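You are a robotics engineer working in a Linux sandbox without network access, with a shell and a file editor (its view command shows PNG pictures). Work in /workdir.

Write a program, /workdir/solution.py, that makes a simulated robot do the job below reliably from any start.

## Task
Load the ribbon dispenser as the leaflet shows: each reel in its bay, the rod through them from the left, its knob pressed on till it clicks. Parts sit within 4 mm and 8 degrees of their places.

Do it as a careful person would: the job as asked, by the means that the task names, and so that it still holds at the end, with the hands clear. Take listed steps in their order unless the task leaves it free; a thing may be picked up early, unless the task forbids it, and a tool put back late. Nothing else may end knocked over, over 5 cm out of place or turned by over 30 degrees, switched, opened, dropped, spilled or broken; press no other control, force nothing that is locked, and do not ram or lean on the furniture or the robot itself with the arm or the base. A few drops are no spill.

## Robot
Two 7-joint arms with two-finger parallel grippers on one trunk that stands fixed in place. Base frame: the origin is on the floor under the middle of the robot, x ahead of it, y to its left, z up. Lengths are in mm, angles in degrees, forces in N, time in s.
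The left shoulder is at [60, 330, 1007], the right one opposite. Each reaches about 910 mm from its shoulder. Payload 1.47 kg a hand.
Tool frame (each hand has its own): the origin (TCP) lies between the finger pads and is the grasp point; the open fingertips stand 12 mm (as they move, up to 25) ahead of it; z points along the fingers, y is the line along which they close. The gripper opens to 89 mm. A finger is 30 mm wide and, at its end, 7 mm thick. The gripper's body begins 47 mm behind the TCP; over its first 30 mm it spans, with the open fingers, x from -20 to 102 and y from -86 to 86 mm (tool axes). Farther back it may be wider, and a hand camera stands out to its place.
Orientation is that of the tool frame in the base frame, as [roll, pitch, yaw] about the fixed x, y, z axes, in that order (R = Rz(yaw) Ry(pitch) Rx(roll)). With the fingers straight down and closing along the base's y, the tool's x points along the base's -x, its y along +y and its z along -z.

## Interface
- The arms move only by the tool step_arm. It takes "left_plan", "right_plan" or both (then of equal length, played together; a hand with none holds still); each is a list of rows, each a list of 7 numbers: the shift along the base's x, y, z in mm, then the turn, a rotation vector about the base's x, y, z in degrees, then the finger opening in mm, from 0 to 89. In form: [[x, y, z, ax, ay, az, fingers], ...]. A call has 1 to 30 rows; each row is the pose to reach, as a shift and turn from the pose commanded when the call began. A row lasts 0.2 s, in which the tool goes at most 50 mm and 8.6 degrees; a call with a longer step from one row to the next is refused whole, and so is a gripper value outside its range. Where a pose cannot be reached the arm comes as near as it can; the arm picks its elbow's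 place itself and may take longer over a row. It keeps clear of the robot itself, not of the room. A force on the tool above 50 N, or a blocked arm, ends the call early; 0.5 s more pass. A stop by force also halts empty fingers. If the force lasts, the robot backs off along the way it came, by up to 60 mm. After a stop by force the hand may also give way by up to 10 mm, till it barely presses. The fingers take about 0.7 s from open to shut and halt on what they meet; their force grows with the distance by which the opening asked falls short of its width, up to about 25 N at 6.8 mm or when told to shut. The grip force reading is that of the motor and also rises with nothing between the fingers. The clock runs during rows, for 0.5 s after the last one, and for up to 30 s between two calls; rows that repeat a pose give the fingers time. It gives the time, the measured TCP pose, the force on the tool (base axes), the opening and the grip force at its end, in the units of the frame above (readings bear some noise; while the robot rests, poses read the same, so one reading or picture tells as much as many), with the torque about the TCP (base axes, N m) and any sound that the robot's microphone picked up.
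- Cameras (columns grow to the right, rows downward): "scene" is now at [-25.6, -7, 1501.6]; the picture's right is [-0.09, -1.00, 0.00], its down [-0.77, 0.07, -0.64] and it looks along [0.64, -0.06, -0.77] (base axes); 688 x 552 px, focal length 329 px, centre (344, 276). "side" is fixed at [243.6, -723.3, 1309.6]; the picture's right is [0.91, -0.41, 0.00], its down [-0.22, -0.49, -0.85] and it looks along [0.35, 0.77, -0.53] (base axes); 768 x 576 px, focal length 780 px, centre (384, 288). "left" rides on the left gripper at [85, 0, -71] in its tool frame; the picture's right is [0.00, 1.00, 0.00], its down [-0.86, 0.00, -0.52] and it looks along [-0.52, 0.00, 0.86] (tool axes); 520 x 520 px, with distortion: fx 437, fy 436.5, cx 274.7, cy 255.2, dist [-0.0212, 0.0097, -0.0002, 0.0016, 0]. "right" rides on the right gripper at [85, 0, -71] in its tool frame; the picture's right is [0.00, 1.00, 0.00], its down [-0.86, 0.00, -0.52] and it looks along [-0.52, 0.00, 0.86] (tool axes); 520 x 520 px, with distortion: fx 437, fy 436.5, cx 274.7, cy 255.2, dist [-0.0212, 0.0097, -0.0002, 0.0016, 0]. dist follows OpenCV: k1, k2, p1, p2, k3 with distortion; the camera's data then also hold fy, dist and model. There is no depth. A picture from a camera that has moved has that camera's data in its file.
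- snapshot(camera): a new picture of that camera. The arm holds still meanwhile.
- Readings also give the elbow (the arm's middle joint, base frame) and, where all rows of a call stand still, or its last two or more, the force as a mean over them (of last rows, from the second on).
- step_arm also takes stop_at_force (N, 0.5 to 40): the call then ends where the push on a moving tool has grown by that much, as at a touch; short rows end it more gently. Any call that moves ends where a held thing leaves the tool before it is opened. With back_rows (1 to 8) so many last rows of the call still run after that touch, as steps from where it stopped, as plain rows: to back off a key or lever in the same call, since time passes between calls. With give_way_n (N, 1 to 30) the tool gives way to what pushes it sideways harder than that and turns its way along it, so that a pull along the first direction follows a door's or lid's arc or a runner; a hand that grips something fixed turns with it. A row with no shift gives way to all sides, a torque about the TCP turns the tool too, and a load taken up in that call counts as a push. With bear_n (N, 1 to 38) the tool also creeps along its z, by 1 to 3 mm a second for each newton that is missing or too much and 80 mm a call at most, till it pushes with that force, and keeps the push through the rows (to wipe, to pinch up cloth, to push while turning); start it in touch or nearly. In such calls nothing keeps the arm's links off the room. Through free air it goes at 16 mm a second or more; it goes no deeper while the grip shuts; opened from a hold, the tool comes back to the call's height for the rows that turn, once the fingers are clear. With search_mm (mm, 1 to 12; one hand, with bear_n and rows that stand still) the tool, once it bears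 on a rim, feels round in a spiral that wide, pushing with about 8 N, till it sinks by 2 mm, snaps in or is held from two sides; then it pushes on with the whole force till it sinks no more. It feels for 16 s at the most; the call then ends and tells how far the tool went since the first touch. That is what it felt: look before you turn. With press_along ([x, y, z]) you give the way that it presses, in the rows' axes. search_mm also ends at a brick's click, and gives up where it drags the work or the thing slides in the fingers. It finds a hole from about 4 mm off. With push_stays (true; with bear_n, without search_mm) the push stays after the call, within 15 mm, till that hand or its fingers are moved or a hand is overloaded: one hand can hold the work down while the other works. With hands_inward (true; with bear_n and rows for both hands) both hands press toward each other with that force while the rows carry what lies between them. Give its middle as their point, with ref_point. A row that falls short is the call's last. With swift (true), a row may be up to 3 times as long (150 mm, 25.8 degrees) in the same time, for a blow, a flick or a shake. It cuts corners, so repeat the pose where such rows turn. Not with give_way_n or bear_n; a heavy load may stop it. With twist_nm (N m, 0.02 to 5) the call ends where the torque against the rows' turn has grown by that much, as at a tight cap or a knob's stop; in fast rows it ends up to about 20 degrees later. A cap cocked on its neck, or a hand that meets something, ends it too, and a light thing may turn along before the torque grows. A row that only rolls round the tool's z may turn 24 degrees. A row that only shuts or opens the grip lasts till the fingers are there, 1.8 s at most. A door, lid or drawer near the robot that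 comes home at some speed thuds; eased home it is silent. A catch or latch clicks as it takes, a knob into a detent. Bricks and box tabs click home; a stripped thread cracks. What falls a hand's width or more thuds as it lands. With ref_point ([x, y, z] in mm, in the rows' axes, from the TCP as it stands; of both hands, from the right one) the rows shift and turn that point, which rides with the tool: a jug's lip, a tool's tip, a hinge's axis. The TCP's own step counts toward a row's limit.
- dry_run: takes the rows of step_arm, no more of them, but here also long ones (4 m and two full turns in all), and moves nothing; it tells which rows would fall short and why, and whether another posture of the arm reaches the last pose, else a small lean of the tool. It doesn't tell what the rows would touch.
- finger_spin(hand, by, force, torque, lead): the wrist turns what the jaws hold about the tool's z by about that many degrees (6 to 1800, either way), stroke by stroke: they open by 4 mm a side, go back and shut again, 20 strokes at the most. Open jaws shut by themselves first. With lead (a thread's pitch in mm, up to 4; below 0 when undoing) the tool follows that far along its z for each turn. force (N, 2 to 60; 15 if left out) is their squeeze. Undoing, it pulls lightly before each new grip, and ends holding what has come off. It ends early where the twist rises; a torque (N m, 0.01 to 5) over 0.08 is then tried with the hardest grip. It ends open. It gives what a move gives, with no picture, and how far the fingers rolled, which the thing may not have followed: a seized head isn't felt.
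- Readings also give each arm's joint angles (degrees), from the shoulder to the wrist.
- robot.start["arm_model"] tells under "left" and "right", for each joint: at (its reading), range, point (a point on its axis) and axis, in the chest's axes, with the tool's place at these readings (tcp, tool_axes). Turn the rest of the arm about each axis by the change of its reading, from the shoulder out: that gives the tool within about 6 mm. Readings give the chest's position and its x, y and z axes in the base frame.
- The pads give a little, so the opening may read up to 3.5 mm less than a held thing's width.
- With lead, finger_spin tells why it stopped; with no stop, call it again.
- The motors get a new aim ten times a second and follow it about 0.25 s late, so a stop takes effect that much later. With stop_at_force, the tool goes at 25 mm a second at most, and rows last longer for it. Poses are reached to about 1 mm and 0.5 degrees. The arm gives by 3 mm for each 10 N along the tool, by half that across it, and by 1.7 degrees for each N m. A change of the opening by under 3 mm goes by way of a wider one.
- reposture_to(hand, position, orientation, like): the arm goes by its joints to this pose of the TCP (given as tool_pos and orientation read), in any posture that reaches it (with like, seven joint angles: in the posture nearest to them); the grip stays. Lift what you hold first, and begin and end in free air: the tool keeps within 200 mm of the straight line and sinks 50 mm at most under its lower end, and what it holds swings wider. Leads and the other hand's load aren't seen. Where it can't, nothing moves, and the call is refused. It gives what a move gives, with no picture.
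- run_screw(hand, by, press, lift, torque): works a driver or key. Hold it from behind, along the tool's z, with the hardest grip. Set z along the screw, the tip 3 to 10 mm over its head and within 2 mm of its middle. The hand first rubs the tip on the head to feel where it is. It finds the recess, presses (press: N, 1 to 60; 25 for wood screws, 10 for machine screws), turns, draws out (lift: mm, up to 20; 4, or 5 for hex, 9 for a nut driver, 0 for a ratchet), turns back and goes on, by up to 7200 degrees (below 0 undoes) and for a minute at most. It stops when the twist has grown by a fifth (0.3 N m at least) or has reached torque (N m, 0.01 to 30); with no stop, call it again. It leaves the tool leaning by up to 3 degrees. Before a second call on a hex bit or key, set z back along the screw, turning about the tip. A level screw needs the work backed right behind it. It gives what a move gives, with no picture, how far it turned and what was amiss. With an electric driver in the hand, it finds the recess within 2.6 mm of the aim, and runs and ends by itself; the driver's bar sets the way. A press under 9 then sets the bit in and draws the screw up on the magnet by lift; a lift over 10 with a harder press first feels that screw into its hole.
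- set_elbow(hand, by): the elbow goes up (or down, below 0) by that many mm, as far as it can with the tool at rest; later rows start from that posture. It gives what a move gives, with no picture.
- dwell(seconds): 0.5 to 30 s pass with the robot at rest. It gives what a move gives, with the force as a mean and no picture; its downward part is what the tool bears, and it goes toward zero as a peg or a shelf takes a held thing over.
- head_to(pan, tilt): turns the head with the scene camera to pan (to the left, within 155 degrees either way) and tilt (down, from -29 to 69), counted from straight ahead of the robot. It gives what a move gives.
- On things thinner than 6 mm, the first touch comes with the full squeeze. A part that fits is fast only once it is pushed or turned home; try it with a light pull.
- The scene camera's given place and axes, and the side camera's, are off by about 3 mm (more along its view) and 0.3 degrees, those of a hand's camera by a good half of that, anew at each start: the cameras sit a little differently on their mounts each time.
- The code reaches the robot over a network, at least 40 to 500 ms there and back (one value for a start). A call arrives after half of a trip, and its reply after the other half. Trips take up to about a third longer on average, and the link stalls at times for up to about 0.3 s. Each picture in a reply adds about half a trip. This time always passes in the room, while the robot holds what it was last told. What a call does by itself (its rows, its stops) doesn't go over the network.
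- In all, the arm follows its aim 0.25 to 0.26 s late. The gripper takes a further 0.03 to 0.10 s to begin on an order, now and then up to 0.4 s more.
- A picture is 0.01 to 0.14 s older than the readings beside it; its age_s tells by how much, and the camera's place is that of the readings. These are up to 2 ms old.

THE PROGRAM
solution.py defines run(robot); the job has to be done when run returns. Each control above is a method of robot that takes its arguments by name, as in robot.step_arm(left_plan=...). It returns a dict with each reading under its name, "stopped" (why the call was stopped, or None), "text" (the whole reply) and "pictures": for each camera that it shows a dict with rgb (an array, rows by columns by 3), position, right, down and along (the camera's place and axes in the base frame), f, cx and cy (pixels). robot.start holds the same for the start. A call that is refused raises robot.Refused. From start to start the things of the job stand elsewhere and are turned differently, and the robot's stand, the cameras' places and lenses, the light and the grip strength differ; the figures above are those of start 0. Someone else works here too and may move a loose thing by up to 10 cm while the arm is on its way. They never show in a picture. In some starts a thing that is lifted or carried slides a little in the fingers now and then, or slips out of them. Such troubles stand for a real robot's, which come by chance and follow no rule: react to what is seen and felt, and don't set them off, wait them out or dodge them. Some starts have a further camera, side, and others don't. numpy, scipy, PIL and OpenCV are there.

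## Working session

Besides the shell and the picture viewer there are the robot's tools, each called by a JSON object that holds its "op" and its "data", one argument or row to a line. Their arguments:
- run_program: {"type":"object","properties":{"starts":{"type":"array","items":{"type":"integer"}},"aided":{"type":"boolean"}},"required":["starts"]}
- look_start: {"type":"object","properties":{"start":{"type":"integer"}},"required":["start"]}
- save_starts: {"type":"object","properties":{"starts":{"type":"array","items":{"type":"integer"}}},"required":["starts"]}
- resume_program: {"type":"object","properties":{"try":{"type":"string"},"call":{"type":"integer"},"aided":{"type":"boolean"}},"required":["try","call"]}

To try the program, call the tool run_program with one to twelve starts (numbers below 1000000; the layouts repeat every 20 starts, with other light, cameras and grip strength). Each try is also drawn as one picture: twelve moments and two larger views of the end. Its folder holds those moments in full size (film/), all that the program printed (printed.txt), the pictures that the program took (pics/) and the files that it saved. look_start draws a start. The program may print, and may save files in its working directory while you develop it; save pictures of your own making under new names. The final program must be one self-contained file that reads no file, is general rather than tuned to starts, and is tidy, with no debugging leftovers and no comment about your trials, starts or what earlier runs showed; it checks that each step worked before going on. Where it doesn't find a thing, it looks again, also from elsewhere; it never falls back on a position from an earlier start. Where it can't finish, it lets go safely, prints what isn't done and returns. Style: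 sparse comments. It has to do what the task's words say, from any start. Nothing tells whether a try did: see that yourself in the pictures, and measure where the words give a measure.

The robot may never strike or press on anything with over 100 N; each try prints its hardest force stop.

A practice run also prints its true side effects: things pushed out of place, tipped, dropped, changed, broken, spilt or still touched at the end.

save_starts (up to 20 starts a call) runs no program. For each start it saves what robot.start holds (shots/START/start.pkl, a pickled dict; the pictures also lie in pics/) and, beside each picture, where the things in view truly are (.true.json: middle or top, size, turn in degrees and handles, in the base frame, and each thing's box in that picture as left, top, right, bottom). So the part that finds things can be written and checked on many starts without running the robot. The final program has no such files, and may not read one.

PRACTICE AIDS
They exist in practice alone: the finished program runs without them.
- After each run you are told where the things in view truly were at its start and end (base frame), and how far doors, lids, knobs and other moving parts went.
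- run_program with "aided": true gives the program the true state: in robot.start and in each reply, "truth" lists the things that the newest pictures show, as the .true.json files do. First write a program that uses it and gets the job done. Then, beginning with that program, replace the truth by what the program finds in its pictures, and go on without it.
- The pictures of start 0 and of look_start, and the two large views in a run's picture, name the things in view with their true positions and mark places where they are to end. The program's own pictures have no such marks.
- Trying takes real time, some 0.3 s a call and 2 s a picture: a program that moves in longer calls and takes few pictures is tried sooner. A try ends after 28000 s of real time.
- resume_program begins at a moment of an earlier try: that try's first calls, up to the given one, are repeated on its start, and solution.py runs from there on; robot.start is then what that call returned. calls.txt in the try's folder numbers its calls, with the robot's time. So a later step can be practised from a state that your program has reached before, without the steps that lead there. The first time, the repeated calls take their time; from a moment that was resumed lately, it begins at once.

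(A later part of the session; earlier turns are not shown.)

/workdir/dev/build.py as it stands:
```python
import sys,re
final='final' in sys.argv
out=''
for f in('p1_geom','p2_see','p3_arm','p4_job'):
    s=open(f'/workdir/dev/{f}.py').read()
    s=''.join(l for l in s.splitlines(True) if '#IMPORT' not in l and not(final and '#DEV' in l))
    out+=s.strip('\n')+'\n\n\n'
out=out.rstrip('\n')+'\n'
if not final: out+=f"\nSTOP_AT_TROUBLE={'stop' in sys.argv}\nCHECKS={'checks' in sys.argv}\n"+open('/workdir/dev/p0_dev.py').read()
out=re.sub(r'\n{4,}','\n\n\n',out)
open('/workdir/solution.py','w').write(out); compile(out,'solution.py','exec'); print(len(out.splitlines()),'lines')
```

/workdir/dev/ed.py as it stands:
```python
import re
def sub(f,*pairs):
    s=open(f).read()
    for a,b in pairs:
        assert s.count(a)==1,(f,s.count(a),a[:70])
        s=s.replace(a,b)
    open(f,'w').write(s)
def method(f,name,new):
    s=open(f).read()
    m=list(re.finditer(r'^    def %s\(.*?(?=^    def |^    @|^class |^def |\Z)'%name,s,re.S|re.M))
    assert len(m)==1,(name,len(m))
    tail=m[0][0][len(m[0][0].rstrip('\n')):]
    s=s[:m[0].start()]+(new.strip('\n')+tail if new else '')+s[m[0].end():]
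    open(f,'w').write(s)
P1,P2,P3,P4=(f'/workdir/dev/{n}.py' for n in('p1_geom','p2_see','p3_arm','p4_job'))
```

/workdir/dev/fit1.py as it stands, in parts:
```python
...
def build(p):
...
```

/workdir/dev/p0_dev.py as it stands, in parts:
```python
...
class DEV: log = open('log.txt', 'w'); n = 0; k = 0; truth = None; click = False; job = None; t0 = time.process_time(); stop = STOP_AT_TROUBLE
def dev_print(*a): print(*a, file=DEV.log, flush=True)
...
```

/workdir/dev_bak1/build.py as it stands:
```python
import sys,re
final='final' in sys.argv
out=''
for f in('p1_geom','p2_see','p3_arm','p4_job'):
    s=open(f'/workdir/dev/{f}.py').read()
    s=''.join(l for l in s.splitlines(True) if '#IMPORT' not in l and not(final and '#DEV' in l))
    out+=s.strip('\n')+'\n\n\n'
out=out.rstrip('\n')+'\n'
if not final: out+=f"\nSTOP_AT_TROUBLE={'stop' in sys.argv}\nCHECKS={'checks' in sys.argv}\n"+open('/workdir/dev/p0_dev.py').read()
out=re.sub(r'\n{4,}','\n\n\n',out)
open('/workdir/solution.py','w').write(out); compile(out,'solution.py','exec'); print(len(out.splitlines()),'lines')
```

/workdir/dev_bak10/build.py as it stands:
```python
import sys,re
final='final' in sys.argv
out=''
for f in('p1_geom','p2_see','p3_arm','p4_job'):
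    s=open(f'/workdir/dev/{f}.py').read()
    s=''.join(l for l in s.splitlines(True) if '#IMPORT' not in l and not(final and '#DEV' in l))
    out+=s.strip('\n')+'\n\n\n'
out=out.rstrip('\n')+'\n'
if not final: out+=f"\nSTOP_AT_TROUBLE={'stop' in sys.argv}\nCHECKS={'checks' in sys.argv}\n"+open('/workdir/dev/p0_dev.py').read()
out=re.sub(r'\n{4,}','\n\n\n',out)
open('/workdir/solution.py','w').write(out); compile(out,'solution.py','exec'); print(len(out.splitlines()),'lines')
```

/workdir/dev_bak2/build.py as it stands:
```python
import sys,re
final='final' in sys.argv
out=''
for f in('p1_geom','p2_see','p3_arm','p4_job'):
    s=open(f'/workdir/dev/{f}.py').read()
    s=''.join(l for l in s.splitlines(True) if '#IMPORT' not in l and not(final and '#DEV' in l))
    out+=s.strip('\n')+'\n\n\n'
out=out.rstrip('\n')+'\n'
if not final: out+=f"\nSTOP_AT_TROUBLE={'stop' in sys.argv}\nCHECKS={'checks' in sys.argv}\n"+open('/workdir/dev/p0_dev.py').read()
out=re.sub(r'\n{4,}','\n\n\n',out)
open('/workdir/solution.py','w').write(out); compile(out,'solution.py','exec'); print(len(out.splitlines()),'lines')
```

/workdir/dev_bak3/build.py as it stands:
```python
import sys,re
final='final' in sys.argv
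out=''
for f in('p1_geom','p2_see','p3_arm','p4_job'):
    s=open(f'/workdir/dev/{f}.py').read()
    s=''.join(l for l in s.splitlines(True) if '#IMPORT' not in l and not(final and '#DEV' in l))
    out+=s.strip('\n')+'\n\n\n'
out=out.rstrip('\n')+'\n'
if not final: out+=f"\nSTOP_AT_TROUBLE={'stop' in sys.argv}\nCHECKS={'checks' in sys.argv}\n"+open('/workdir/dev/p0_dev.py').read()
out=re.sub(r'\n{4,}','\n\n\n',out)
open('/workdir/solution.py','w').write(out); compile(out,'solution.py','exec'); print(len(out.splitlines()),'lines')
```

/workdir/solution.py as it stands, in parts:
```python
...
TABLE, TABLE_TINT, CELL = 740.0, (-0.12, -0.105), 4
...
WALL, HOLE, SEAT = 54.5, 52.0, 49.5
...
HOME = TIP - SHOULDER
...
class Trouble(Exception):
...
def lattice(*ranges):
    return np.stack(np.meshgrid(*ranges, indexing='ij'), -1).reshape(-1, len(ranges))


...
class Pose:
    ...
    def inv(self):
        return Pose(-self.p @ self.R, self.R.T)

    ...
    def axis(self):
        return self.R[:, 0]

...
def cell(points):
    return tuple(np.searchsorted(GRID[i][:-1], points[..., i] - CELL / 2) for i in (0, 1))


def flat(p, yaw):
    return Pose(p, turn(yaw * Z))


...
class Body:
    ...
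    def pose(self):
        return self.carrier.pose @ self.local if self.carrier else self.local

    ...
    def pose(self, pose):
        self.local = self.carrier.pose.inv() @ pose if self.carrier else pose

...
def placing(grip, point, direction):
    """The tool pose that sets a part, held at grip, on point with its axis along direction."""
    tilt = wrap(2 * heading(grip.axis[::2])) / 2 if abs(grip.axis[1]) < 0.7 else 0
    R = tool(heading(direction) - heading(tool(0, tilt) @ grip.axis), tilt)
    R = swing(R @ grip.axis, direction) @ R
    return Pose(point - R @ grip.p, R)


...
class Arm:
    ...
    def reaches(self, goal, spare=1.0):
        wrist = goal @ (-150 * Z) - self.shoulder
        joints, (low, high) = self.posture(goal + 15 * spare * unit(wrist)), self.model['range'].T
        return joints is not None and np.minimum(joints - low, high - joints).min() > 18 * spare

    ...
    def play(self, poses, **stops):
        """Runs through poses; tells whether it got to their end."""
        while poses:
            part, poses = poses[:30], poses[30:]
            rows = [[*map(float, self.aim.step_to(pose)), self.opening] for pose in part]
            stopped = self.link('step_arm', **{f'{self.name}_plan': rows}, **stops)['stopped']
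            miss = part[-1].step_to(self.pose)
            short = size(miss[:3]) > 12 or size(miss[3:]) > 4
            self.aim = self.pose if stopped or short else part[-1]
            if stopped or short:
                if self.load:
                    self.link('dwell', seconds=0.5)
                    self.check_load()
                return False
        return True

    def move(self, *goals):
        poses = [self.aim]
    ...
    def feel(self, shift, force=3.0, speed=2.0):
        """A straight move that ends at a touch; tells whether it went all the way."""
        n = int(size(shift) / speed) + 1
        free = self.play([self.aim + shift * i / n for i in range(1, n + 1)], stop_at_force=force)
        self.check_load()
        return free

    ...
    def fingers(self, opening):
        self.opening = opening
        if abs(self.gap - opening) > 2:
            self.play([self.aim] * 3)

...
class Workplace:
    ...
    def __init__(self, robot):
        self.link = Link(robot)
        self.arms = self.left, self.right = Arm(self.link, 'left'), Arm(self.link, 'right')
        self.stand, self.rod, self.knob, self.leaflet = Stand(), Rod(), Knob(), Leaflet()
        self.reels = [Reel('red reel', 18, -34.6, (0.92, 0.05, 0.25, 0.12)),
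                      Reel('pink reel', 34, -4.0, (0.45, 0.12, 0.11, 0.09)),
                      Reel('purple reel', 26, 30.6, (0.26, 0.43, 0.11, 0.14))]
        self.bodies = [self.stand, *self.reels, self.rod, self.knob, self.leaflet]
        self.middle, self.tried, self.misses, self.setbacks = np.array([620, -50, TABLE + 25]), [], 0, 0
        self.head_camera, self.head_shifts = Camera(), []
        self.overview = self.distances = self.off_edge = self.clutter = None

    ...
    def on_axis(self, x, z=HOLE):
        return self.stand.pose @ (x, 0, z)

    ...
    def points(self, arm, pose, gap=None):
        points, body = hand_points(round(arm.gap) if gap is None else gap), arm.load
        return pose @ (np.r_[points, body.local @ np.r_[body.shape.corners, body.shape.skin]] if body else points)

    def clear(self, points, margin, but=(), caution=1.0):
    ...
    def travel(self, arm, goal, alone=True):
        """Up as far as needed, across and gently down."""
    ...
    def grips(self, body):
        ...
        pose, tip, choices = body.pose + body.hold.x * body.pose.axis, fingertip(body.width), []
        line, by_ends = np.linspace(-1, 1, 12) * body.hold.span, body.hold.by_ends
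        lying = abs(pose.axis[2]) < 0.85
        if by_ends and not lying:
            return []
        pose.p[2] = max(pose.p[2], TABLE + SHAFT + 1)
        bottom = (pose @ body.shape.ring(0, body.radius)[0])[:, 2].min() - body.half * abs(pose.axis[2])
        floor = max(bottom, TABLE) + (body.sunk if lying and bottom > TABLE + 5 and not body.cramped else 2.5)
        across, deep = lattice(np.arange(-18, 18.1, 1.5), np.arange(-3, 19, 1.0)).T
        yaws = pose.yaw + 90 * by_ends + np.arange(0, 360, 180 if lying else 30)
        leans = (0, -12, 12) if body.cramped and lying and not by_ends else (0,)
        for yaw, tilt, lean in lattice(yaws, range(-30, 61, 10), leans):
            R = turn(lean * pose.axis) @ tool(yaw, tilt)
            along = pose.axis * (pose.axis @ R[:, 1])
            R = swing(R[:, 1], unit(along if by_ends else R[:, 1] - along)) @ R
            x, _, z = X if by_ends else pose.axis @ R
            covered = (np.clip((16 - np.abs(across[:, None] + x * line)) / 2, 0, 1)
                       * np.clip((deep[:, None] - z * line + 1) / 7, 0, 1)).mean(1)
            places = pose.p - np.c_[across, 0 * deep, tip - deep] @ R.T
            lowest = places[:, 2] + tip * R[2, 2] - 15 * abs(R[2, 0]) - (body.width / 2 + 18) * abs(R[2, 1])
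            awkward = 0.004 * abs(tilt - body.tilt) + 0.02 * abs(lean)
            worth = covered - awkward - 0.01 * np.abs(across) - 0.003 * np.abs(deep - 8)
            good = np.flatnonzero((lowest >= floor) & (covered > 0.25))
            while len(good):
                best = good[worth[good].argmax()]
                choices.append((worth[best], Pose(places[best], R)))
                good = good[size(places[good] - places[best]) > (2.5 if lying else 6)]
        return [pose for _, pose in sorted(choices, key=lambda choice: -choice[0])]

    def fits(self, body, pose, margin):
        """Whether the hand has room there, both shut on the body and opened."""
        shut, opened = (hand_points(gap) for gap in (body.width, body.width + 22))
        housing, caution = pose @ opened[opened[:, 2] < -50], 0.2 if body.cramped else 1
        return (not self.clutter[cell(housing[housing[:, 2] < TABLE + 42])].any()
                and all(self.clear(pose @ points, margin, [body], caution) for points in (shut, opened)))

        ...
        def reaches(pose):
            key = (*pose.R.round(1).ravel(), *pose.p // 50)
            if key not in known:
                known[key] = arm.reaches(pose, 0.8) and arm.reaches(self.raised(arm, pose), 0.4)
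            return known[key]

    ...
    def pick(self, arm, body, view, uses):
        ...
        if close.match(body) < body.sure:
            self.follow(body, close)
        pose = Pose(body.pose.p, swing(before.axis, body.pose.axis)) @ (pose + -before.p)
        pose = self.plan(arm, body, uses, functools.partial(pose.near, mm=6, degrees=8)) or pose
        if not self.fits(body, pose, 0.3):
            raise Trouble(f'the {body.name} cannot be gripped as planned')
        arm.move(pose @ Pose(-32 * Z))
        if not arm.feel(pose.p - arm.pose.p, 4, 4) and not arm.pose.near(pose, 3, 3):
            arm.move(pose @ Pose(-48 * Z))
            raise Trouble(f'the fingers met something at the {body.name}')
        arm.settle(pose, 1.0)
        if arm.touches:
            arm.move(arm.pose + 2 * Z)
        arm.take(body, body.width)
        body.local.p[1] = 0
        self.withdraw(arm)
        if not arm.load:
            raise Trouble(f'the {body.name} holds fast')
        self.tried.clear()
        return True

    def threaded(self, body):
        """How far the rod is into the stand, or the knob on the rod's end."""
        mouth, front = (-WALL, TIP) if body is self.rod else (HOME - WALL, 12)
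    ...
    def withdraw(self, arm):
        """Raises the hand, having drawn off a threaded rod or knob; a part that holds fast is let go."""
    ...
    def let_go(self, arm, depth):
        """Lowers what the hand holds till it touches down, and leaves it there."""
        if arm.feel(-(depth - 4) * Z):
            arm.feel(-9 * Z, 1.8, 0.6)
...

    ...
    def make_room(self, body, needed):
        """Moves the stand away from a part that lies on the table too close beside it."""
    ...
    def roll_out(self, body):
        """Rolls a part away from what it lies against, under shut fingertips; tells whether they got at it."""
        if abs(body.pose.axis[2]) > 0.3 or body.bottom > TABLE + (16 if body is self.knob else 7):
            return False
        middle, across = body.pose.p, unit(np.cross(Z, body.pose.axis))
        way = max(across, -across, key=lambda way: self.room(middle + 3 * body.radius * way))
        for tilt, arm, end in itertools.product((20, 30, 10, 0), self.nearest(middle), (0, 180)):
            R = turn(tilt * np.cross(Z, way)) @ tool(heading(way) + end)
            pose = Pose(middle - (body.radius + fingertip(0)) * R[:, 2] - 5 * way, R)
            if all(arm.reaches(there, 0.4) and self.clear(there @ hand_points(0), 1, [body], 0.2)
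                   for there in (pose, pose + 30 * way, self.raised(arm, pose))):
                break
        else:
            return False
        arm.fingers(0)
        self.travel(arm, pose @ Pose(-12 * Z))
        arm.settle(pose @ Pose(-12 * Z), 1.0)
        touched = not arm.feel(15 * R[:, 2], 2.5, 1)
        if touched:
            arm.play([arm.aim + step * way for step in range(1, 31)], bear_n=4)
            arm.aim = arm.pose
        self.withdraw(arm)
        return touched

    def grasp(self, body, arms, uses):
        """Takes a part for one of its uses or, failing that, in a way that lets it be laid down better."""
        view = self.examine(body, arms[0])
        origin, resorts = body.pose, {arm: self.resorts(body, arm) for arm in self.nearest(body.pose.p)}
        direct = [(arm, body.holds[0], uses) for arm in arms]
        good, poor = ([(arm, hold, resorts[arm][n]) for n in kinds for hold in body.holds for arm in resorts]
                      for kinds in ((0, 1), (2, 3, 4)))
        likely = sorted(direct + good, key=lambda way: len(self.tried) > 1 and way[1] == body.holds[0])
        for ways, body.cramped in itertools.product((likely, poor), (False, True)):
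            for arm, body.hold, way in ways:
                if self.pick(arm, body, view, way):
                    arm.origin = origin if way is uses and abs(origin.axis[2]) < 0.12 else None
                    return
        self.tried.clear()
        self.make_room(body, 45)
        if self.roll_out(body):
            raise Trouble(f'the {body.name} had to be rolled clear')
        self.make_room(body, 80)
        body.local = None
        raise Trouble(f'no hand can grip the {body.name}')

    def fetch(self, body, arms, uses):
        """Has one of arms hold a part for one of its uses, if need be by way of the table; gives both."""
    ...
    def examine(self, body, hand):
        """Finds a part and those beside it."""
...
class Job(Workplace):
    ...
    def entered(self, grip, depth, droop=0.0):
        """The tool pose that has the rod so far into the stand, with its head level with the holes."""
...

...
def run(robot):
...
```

```bash
cd /workdir/dev; python - <<'E'
from ed import *
sub(P4,('''        self.middle, self.tried, self.misses, self.setbacks = np.array([620, -50, TABLE + 25]), [], 0, 0
''','''        self.middle, self.misses, self.setbacks = np.array([620, -50, TABLE + 25]), 0, 0
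        # Grips that have failed on the part being fetched, and the heights at which the fingers met something.
        self.tried, self.met = [], []
'''),
('''        across, deep = lattice(''','''        floor = max([floor] + [z + 1 for z in self.met if z < pose.p[2]])
        across, deep = lattice('''),
('(covered > 0.25))','(covered > (0.1 if self.met else 0.25)))'),
('''            arm.move(pose @ Pose(-48 * Z))
            raise Trouble(f'the fingers met something at the {body.name}')
''','''            self.met.append(self.points(arm, arm.pose)[:, 2].min())
            if self.met[-1] < body.pose.p[2] < min(self.met[:-1], default=np.inf):
                self.tried.pop()
            arm.move(pose @ Pose(-48 * Z))
            dev_print('met', self.met, body.pose.p)  #DEV
            raise Trouble(f'the fingers met something at the {body.name}')
'''),
('''        self.tried.clear()
        return True
''','''        self.tried, self.met = [], []
        return True
'''),
('''under shut fingertips; tells whether they got at it."""
        if abs(body.pose.axis[2]) > 0.3 or body.bottom > TABLE + (16 if body is self.knob else 7):
            return False
''','''if shut fingertips can get on top of it."""
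        if abs(body.pose.axis[2]) > 0.3 or body.bottom > TABLE + (16 if body is self.knob else 7):
            return
'''),
('''        else:
            return False
        arm.fingers(0)
''','''        else:
            return
        arm.fingers(0)
'''),
('''        touched = not arm.feel(15 * R[:, 2], 2.5, 1)
        dev_print('roll', tilt, arm.name, end, way, touched, pose.inv() @ arm.pose.p)  #DEV
        if touched:
            arm.play([arm.aim + step * way for step in range(1, 31)], bear_n=4)
            arm.aim = arm.pose
        self.withdraw(arm)
        return touched
''','''        dev_print('roll', tilt, arm.name, end, way)  #DEV
        if arm.feel(15 * R[:, 2], 2.5, 1):
            return self.withdraw(arm)
        arm.play([arm.aim + step * way for step in range(1, 31)], bear_n=4)
        arm.aim, self.tried, self.met = arm.pose, [], []
        self.withdraw(arm)
        raise Trouble(f'the {body.name} had to be rolled clear')
'''),
('''        view = self.examine(body, arms[0])
''','''        view = self.examine(body, arms[0])
        if len(self.met) > 3:
            self.roll_out(body)
'''),
('''        self.tried.clear()
        self.make_room(body, 45)
        if self.roll_out(body):
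            raise Trouble(f'the {body.name} had to be rolled clear')
''','''        self.tried, self.met = [], []
        self.make_room(body, 45)
        self.roll_out(body)
'''))
E
cat > exp8.py <<'E'
import sys,subprocess
subprocess.run(['python','/workdir/dev/build.py'])
open('/workdir/solution.py','a').write('''
RNG = np.random.default_rng(int(time.time() * 1000) % 2 ** 31); DONE = collections.Counter(); REST = []
_call = dev_call
def dev_call(control, args, r):
    _call(control, args, r)
    REST.extend(t for t in r.get('truth') or [] if t['name'] == 'rod rest')
def beside(self, body, arm):
    rest = flat((*REST[-1]['centre'][:2], TABLE), REST[-1]['yaw'])
    for _ in range(500):
        if body is self.rod:
            side = RNG.choice([-1, -1, 1]); gap = RNG.uniform(1.5, 9)
            place = rest @ flat((RNG.uniform(-75, -50), side * (61 + gap), 0), -side * RNG.uniform(0, 9))
        else:
            side = RNG.choice([-1, 1])
            place = rest @ flat((RNG.uniform(20, 75), side * RNG.uniform(64, 70), 0), 180 + RNG.uniform(-12, 12))
        space, self.space = self.space, lambda points: np.full(len(points), 99)
        lays = self.lays(body, [place], 0, body.local); del self.space
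        if lays and arm.reaches(lays[0], 0.5) and self.fits(body, lays[0], 2) and self.clear(self.points(arm, lays[0] + 5 * Z), 1) and self.off_edge.reshape(self.distances.shape)[cell(place.p)] > 25: break
    else:
        print('no place'); return
    self.travel(arm, lays[0] + 15 * Z); self.let_go(arm, 15)
    raise Trouble('laid beside the board')
_thread, _press = Job.thread_rod, Job.press_knob
def thread_rod(self):
    if DONE['rod'] < 1:
        self.fetch(self.rod, [self.left], lambda grip: [self.entered(grip, HOME + 2)] if grip.axis[0] > 0 else [])
        DONE['rod'] += 1
        beside(self, self.rod, self.left)
    _thread(self)
def press_knob(self):
    if DONE['knob'] < 1:
        self.fetch(self.knob, [self.right], lambda grip: [placing(grip, self.on_axis(WALL + 10, 51), -self.stand.pose.axis)] if grip.axis[0] > 0 else [])
        DONE['knob'] += 1
        beside(self, self.knob, self.right)
    _press(self)
Job.thread_rod, Job.press_knob = thread_rod, press_knob
''')
E
python exp8.py
```

```text
1776 lines
```

{"op": "run_program", "data": {
  "starts": [2,11,8005,8009],
  "aided": true
}}

```text
start 2: the program ran to its end; ended at 802 s after 386 calls; force stops 0; side effects: none; picture: runs/049_start2/film.png
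truly, at the start (base frame, mm): ribbon dispenser stand middle [617.0, 5.0, 774.0], turned -74.0 degrees; satin ribbon reel middle [596.0, -266.0, 777.0], turned 157.0 degrees; satin ribbon reel middle [533.0, -239.0, 777.0], turned 157.0 degrees; satin ribbon reel middle [648.0, -289.0, 777.0], turned 157.0 degrees; dispenser rod middle [555.0, 210.0, 766.0], turned -67.0 degrees; rod knob middle [600.0, 156.0, 764.0], turned 78.0 degrees; rod rest middle [582.0, 201.0, 753.0], turned -100.0 degrees; letter peg middle [475.0, 480.0, 767.0], turned -90.0 degrees; letter peg middle [420.0, 480.0, 767.0], turned -90.0 degrees; letter peg middle [530.0, 480.0, 767.0], turned -90.0 degrees; letter rack middle [475.0, 480.0, 750.0], turned -90.0 degrees
truly, at the end (base frame, mm): ribbon dispenser stand middle [617.0, 7.0, 774.0], turned -74.0 degrees; satin ribbon reel middle [608.0, 39.0, 789.0], turned -164.0 degrees; satin ribbon reel middle [616.0, 10.0, 789.0], turned 16.0 degrees; satin ribbon reel middle [626.0, -23.0, 789.0], turned -164.0 degrees; dispenser rod middle [616.0, 10.0, 791.0], turned 16.0 degrees; rod knob middle [636.0, -59.0, 791.0], turned -164.0 degrees; letter peg middle [420.0, 480.0, 767.0], turned -90.0 degrees; letter peg middle [475.0, 480.0, 767.0], turned -90.0 degrees; letter rack middle [475.0, 480.0, 750.0], turned -90.0 degrees; letter peg middle [530.0, 480.0, 767.0], turned -90.0 degrees; peg holder middle [475.0, 665.0, 758.0], turned -90.0 degrees; spool cradle middle [585.0, -262.0, 752.0], turned -23.0 degrees; stamp handle middle [575.0, 665.0, 790.0], turned -90.0 degrees; handle rest middle [575.0, 665.0, 749.0], turned -90.0 degrees; rod rest middle [589.0, 201.0, 753.0], turned -98.0 degrees
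While threading the rod: laid beside the board.
While pressing the knob on: the knob is not where it was.
While pressing the knob on: laid beside the board.
The dispenser is loaded.

start 11: the program ran to its end; ended at 1054 s after 508 calls; force stops 0; side effects: none; picture: runs/049_start11/film.png
truly, at the start (base frame, mm): ribbon dispenser stand middle [575.0, -163.0, 774.0], turned -32.0 degrees; satin ribbon reel middle [585.0, -344.0, 777.0], turned 175.0 degrees; satin ribbon reel middle [516.0, -338.0, 777.0], turned 175.0 degrees; satin ribbon reel middle [642.0, -349.0, 777.0], turned 175.0 degrees; dispenser rod middle [558.0, 178.0, 766.0], turned -56.0 degrees; rod knob middle [613.0, 134.0, 764.0], turned 89.0 degrees; rod rest middle [586.0, 175.0, 753.0], turned -89.0 degrees
truly, at the end (base frame, mm): ribbon dispenser stand middle [572.0, -69.0, 774.0], turned -90.0 degrees; satin ribbon reel middle [571.0, -35.0, 789.0], turned 0.0 degrees; satin ribbon reel middle [572.0, -66.0, 789.0], turned 0.0 degrees; satin ribbon reel middle [572.0, -100.0, 789.0], turned 0.0 degrees; dispenser rod middle [572.0, -65.0, 791.0], turned -180.0 degrees; rod knob middle [572.0, -137.0, 791.0], turned -180.0 degrees; letter peg middle [420.0, 430.0, 767.0], turned -90.0 degrees; letter peg middle [475.0, 430.0, 767.0], turned -90.0 degrees; letter rack middle [475.0, 430.0, 750.0], turned -90.0 degrees; letter peg middle [530.0, 430.0, 767.0], turned -90.0 degrees; peg holder middle [475.0, 615.0, 758.0], turned -90.0 degrees; spool cradle middle [573.0, -342.0, 752.0], turned -5.0 degrees; stamp handle middle [575.0, 615.0, 790.0], turned -90.0 degrees; handle rest middle [575.0, 615.0, 749.0], turned -90.0 degrees
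While threading the rod: laid beside the board.
While threading the rod: the fingers met something at the rod.
While pressing the knob on: laid beside the board.
While pressing the knob on: the fingers met something at the knob.
While pressing the knob on: the fingers met something at the knob.
While pressing the knob on: the fingers met something at the knob.
The dispenser is loaded.

start 8005: the program ran to its end; ended at 483 s after 222 calls; force stops 0; side effects: dispenser pink spool on the floor; picture: runs/049_start8005/film.png
truly, at the start (base frame, mm): ribbon dispenser stand middle [628.0, -166.0, 774.0], turned -122.0 degrees; satin ribbon reel middle [652.0, -305.0, 777.0], turned -180.0 degrees; satin ribbon reel middle [583.0, -305.0, 777.0], turned -180.0 degrees; satin ribbon reel middle [709.0, -305.0, 777.0], turned -180.0 degrees; dispenser rod middle [593.0, 96.0, 766.0], turned -46.0 degrees; rod knob middle [655.0, 63.0, 764.0], turned 99.0 degrees; rod rest middle [621.0, 98.0, 753.0], turned -78.0 degrees; letter peg middle [470.0, 430.0, 767.0], turned -90.0 degrees; letter peg middle [525.0, 430.0, 767.0], turned -90.0 degrees; letter peg middle [580.0, 430.0, 767.0], turned -90.0 degrees; letter rack middle [525.0, 430.0, 750.0], turned -90.0 degrees
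truly, at the end (base frame, mm): ribbon dispenser stand middle [578.0, -95.0, 774.0], turned -90.0 degrees; satin ribbon reel middle [578.0, -60.0, 789.0], turned 0.0 degrees; satin ribbon reel middle [-34.0, 329.0, 27.0], turned -31.0 degrees; satin ribbon reel middle [709.0, -304.0, 777.0], turned 90.0 degrees; dispenser rod middle [593.0, 96.0, 766.0], turned -46.0 degrees; rod knob middle [655.0, 63.0, 764.0], turned 99.0 degrees; letter peg middle [470.0, 430.0, 767.0], turned -90.0 degrees; letter peg middle [525.0, 430.0, 767.0], turned -90.0 degrees; letter rack middle [525.0, 430.0, 750.0], turned -90.0 degrees; letter peg middle [580.0, 430.0, 767.0], turned -90.0 degrees; peg holder middle [525.0, 615.0, 758.0], turned -90.0 degrees; stamp handle middle [625.0, 615.0, 790.0], turned -90.0 degrees; spool cradle middle [640.0, -304.0, 752.0], turned 0.0 degrees; handle rest middle [625.0, 615.0, 749.0], turned -90.0 degrees
While loading the pink reel: the pink reel slipped out of the fingers.
While loading the pink reel: the pink reel was not found.
While loading the pink reel: the pink reel was not found.
While loading the pink reel: the pink reel was not found.
Stopped, since the pink reel was not found. Not done: loading the pink reel, loading the purple reel, threading the rod, pressing the knob on.

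start 8009: the program ran to its end; ended at 899 s after 419 calls; force stops 0; side effects: none; picture: runs/049_start8009/film.png
truly, at the start (base frame, mm): ribbon dispenser stand middle [596.0, -70.0, 774.0], turned -5.0 degrees; satin ribbon reel middle [600.0, -243.0, 777.0], turned -176.0 degrees; satin ribbon reel middle [531.0, -248.0, 777.0], turned -176.0 degrees; satin ribbon reel middle [657.0, -239.0, 777.0], turned -176.0 degrees; dispenser rod middle [577.0, 221.0, 766.0], turned -55.0 degrees; rod knob middle [633.0, 178.0, 764.0], turned 89.0 degrees; rod rest middle [606.0, 218.0, 753.0], turned -88.0 degrees; spool cradle middle [588.0, -244.0, 752.0], turned 4.0 degrees; leaflet middle [794.0, -45.0, 873.0], turned -90.0 degrees; letter peg middle [420.0, 480.0, 767.0], turned -90.0 degrees; letter peg middle [475.0, 480.0, 767.0], turned -90.0 degrees; letter peg middle [530.0, 480.0, 767.0], turned -90.0 degrees; letter rack middle [475.0, 480.0, 750.0], turned -90.0 degrees
truly, at the end (base frame, mm): ribbon dispenser stand middle [583.0, -57.0, 774.0], turned -89.0 degrees; satin ribbon reel middle [582.0, -23.0, 789.0], turned 1.0 degrees; satin ribbon reel middle [583.0, -53.0, 789.0], turned 1.0 degrees; satin ribbon reel middle [583.0, -88.0, 789.0], turned 1.0 degrees; dispenser rod middle [583.0, -54.0, 791.0], turned 1.0 degrees; rod knob middle [584.0, -125.0, 791.0], turned -179.0 degrees; letter peg middle [420.0, 480.0, 767.0], turned -90.0 degrees; letter peg middle [475.0, 480.0, 767.0], turned -90.0 degrees; letter rack middle [475.0, 480.0, 750.0], turned -90.0 degrees; letter peg middle [530.0, 480.0, 767.0], turned -90.0 degrees; peg holder middle [475.0, 665.0, 758.0], turned -90.0 degrees; stamp handle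 middle [575.0, 665.0, 790.0], turned -90.0 degrees; spool cradle middle [588.0, -243.0, 752.0], turned 4.0 degrees; handle rest middle [575.0, 665.0, 749.0], turned -90.0 degrees; rod rest middle [599.0, 216.0, 753.0], turned -85.0 degrees
While threading the rod: laid beside the board.
While pressing the knob on: the knob slipped out of the fingers.
The dispenser is loaded.
```

```bash
cd /workdir; grep -A0 "^met\|TROUBLE\|^pick rod\|^pick knob\|^weight" runs/049_start11/log.txt | cut -c1-170 | tail -22; grep "track rod.*local\|track knob.*local" runs/049_start11/log.txt | cut -c1-150 | sed -n '1,4p;$p'; echo; L=runs/049_start8005/log.txt; n=$(grep -n "TROUBLE the pink reel slipped" $L | tail -1 | cut -d: -f1); sed -n "$((n-7)),$((n))p" $L | cut -c1-230
```

```text
pick knob [532.82 127.09 750.14] yaw 90.44 pitch -0.23 match [0.53 0.53]  ([532.0, 127.0, 751.0], 180.0, 90)
--
met [np.float64(748.5977670634586)] [532.82 127.09 750.14]
TROUBLE the fingers met something at the knob
--
pick knob [532.42 127.19 749.96] yaw 90.67 pitch 1.08 match [0.49 0.53]  ([532.0, 127.0, 751.0], -180.0, 90)
--
met [np.float64(748.5977670634586), np.float64(765.8727808095681)] [532.42 127.19 749.96]
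TROUBLE the fingers met something at the knob
--
pick knob [532.46 127.37 750.53] yaw 89.77 pitch -1.84 match [0.61 0.52]  ([532.0, 127.0, 751.0], -180.0, 90)
--
met [np.float64(748.5977670634586), np.float64(765.8727808095681), np.float64(765.7977670634587)] [532.46 127.37 750.53]
TROUBLE the fingers met something at the knob
--
pick knob [532.66 127.09 750.05] yaw 88.31 pitch -2.70 match [0.54 0.51]  ([532.0, 127.0, 751.0], -180.0, 90)
--
weight [ 0.14  0.11 -0.01]
--
pick knob [655.49  39.88 749.46] yaw 89.72 pitch 0.96 match [0.48 0.51]  ([655.0, 40.0, 751.0], 180.0, 90)
--
weight [ 0.05 -0.08 -0.14]
track rod [568.19 140.85 813.68] yaw -89.85 pitch 1.82 match [0.67] ('local', array([ 8.63,  0.17, 23.24]), array([57.26,  0.15,  1.98])) ([569.0, 78.
track rod [568.67 140.33 792.33] yaw -90.29 pitch -0.29 match [0.69] ('local', array([ 8.37,  0.23, 23.17]), array([57.25,  0.09,  2.29])) ([569.0, 77
track rod [570.05  -5.09 791.96] yaw -90.91 pitch 0.53 match [0.53] ('local', array([-66.37,  -0.39,  51.96]), array([57.29, -0.38,  0.53])) ([570.0, 
track knob [612.42 133.22 801.74] yaw 91.08 pitch -0.09 match [0.74] ('local', array([ 0.35,  0.23, 20.16]), array([57.3 ,  0.22, -0.01])) ([612.0, 13
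track knob [ 572.49 -139.03  789.43] yaw 91.23 pitch 0.66 match [0.77] ('local', array([70.6 ,  1.01, 49.43]), array([-57.28,  -1.09,   0.66])) ([572.

  97 198.1 right n9 [  6.2  -0.1 -32.1   0.    0.    0.   76. ] 4 -> [580.6, -304.3, 790.9] F [0.2, 0.3, -0.8] gap 75.7 J [ -8 126  -1]  
  98 199.6 right n3 [0. 0. 0. 0. 0. 0. 0.]  -> [580.5, -304.4, 790.9] F [0.04, -0.11, -0.17] gap 53.9 J [ -8 126  -1]  
  99 200.8 right n3 [ 0.  0. 10.  0.  0.  0.  0.]  -> [581.4, -304.5, 801.6] F [0.1, 0.23, -0.11] gap 53.9 J [ -8 126  -1]  
weight [ 0.11 -0.09 -0.44]
  101 204.4 right n5 [-0.4  0.1 53.9 -0.  -0.  -0.1  0. ]  -> [580.9, -304.9, 856.4] F [0.01, 0.13, -0.45] gap 53.9 J [-10 125   1]  
  102 207.2 right n20 [ -2.7 210.9  10.9  -0.3   0.2  90.2   0. ]  -> [577.8, -182.9, 863.2] F [-0.4, 1.0, -0.6] gap 0.0 J [  4 118 -43] stopped in row 12 (right hand): the held thing left the tool; the commanded pose is now the m
  104 210.0 right n3 [ 0.  0.  0.  0.  0.  0. 73.]  -> [578.2, -184.8, 863.2] F [0.0, 0.03, 0.1] gap 72.8 J [  4 118 -42]  
TROUBLE the pink reel slipped out of the fingers
```

```bash
cd /workdir; python dev/build.py final; mkdir -p dev_bak13; cp dev/p?_*.py dev_bak13/; cp solution.py dev_bak13/final_v8.py; md5sum solution.py; awk 'length>120' solution.py; grep -n "dev_\|DEV\|truth\|open(" solution.py
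```

```text
1701 lines
72ace480e165c56c24e5e0abf897b060  solution.py
```

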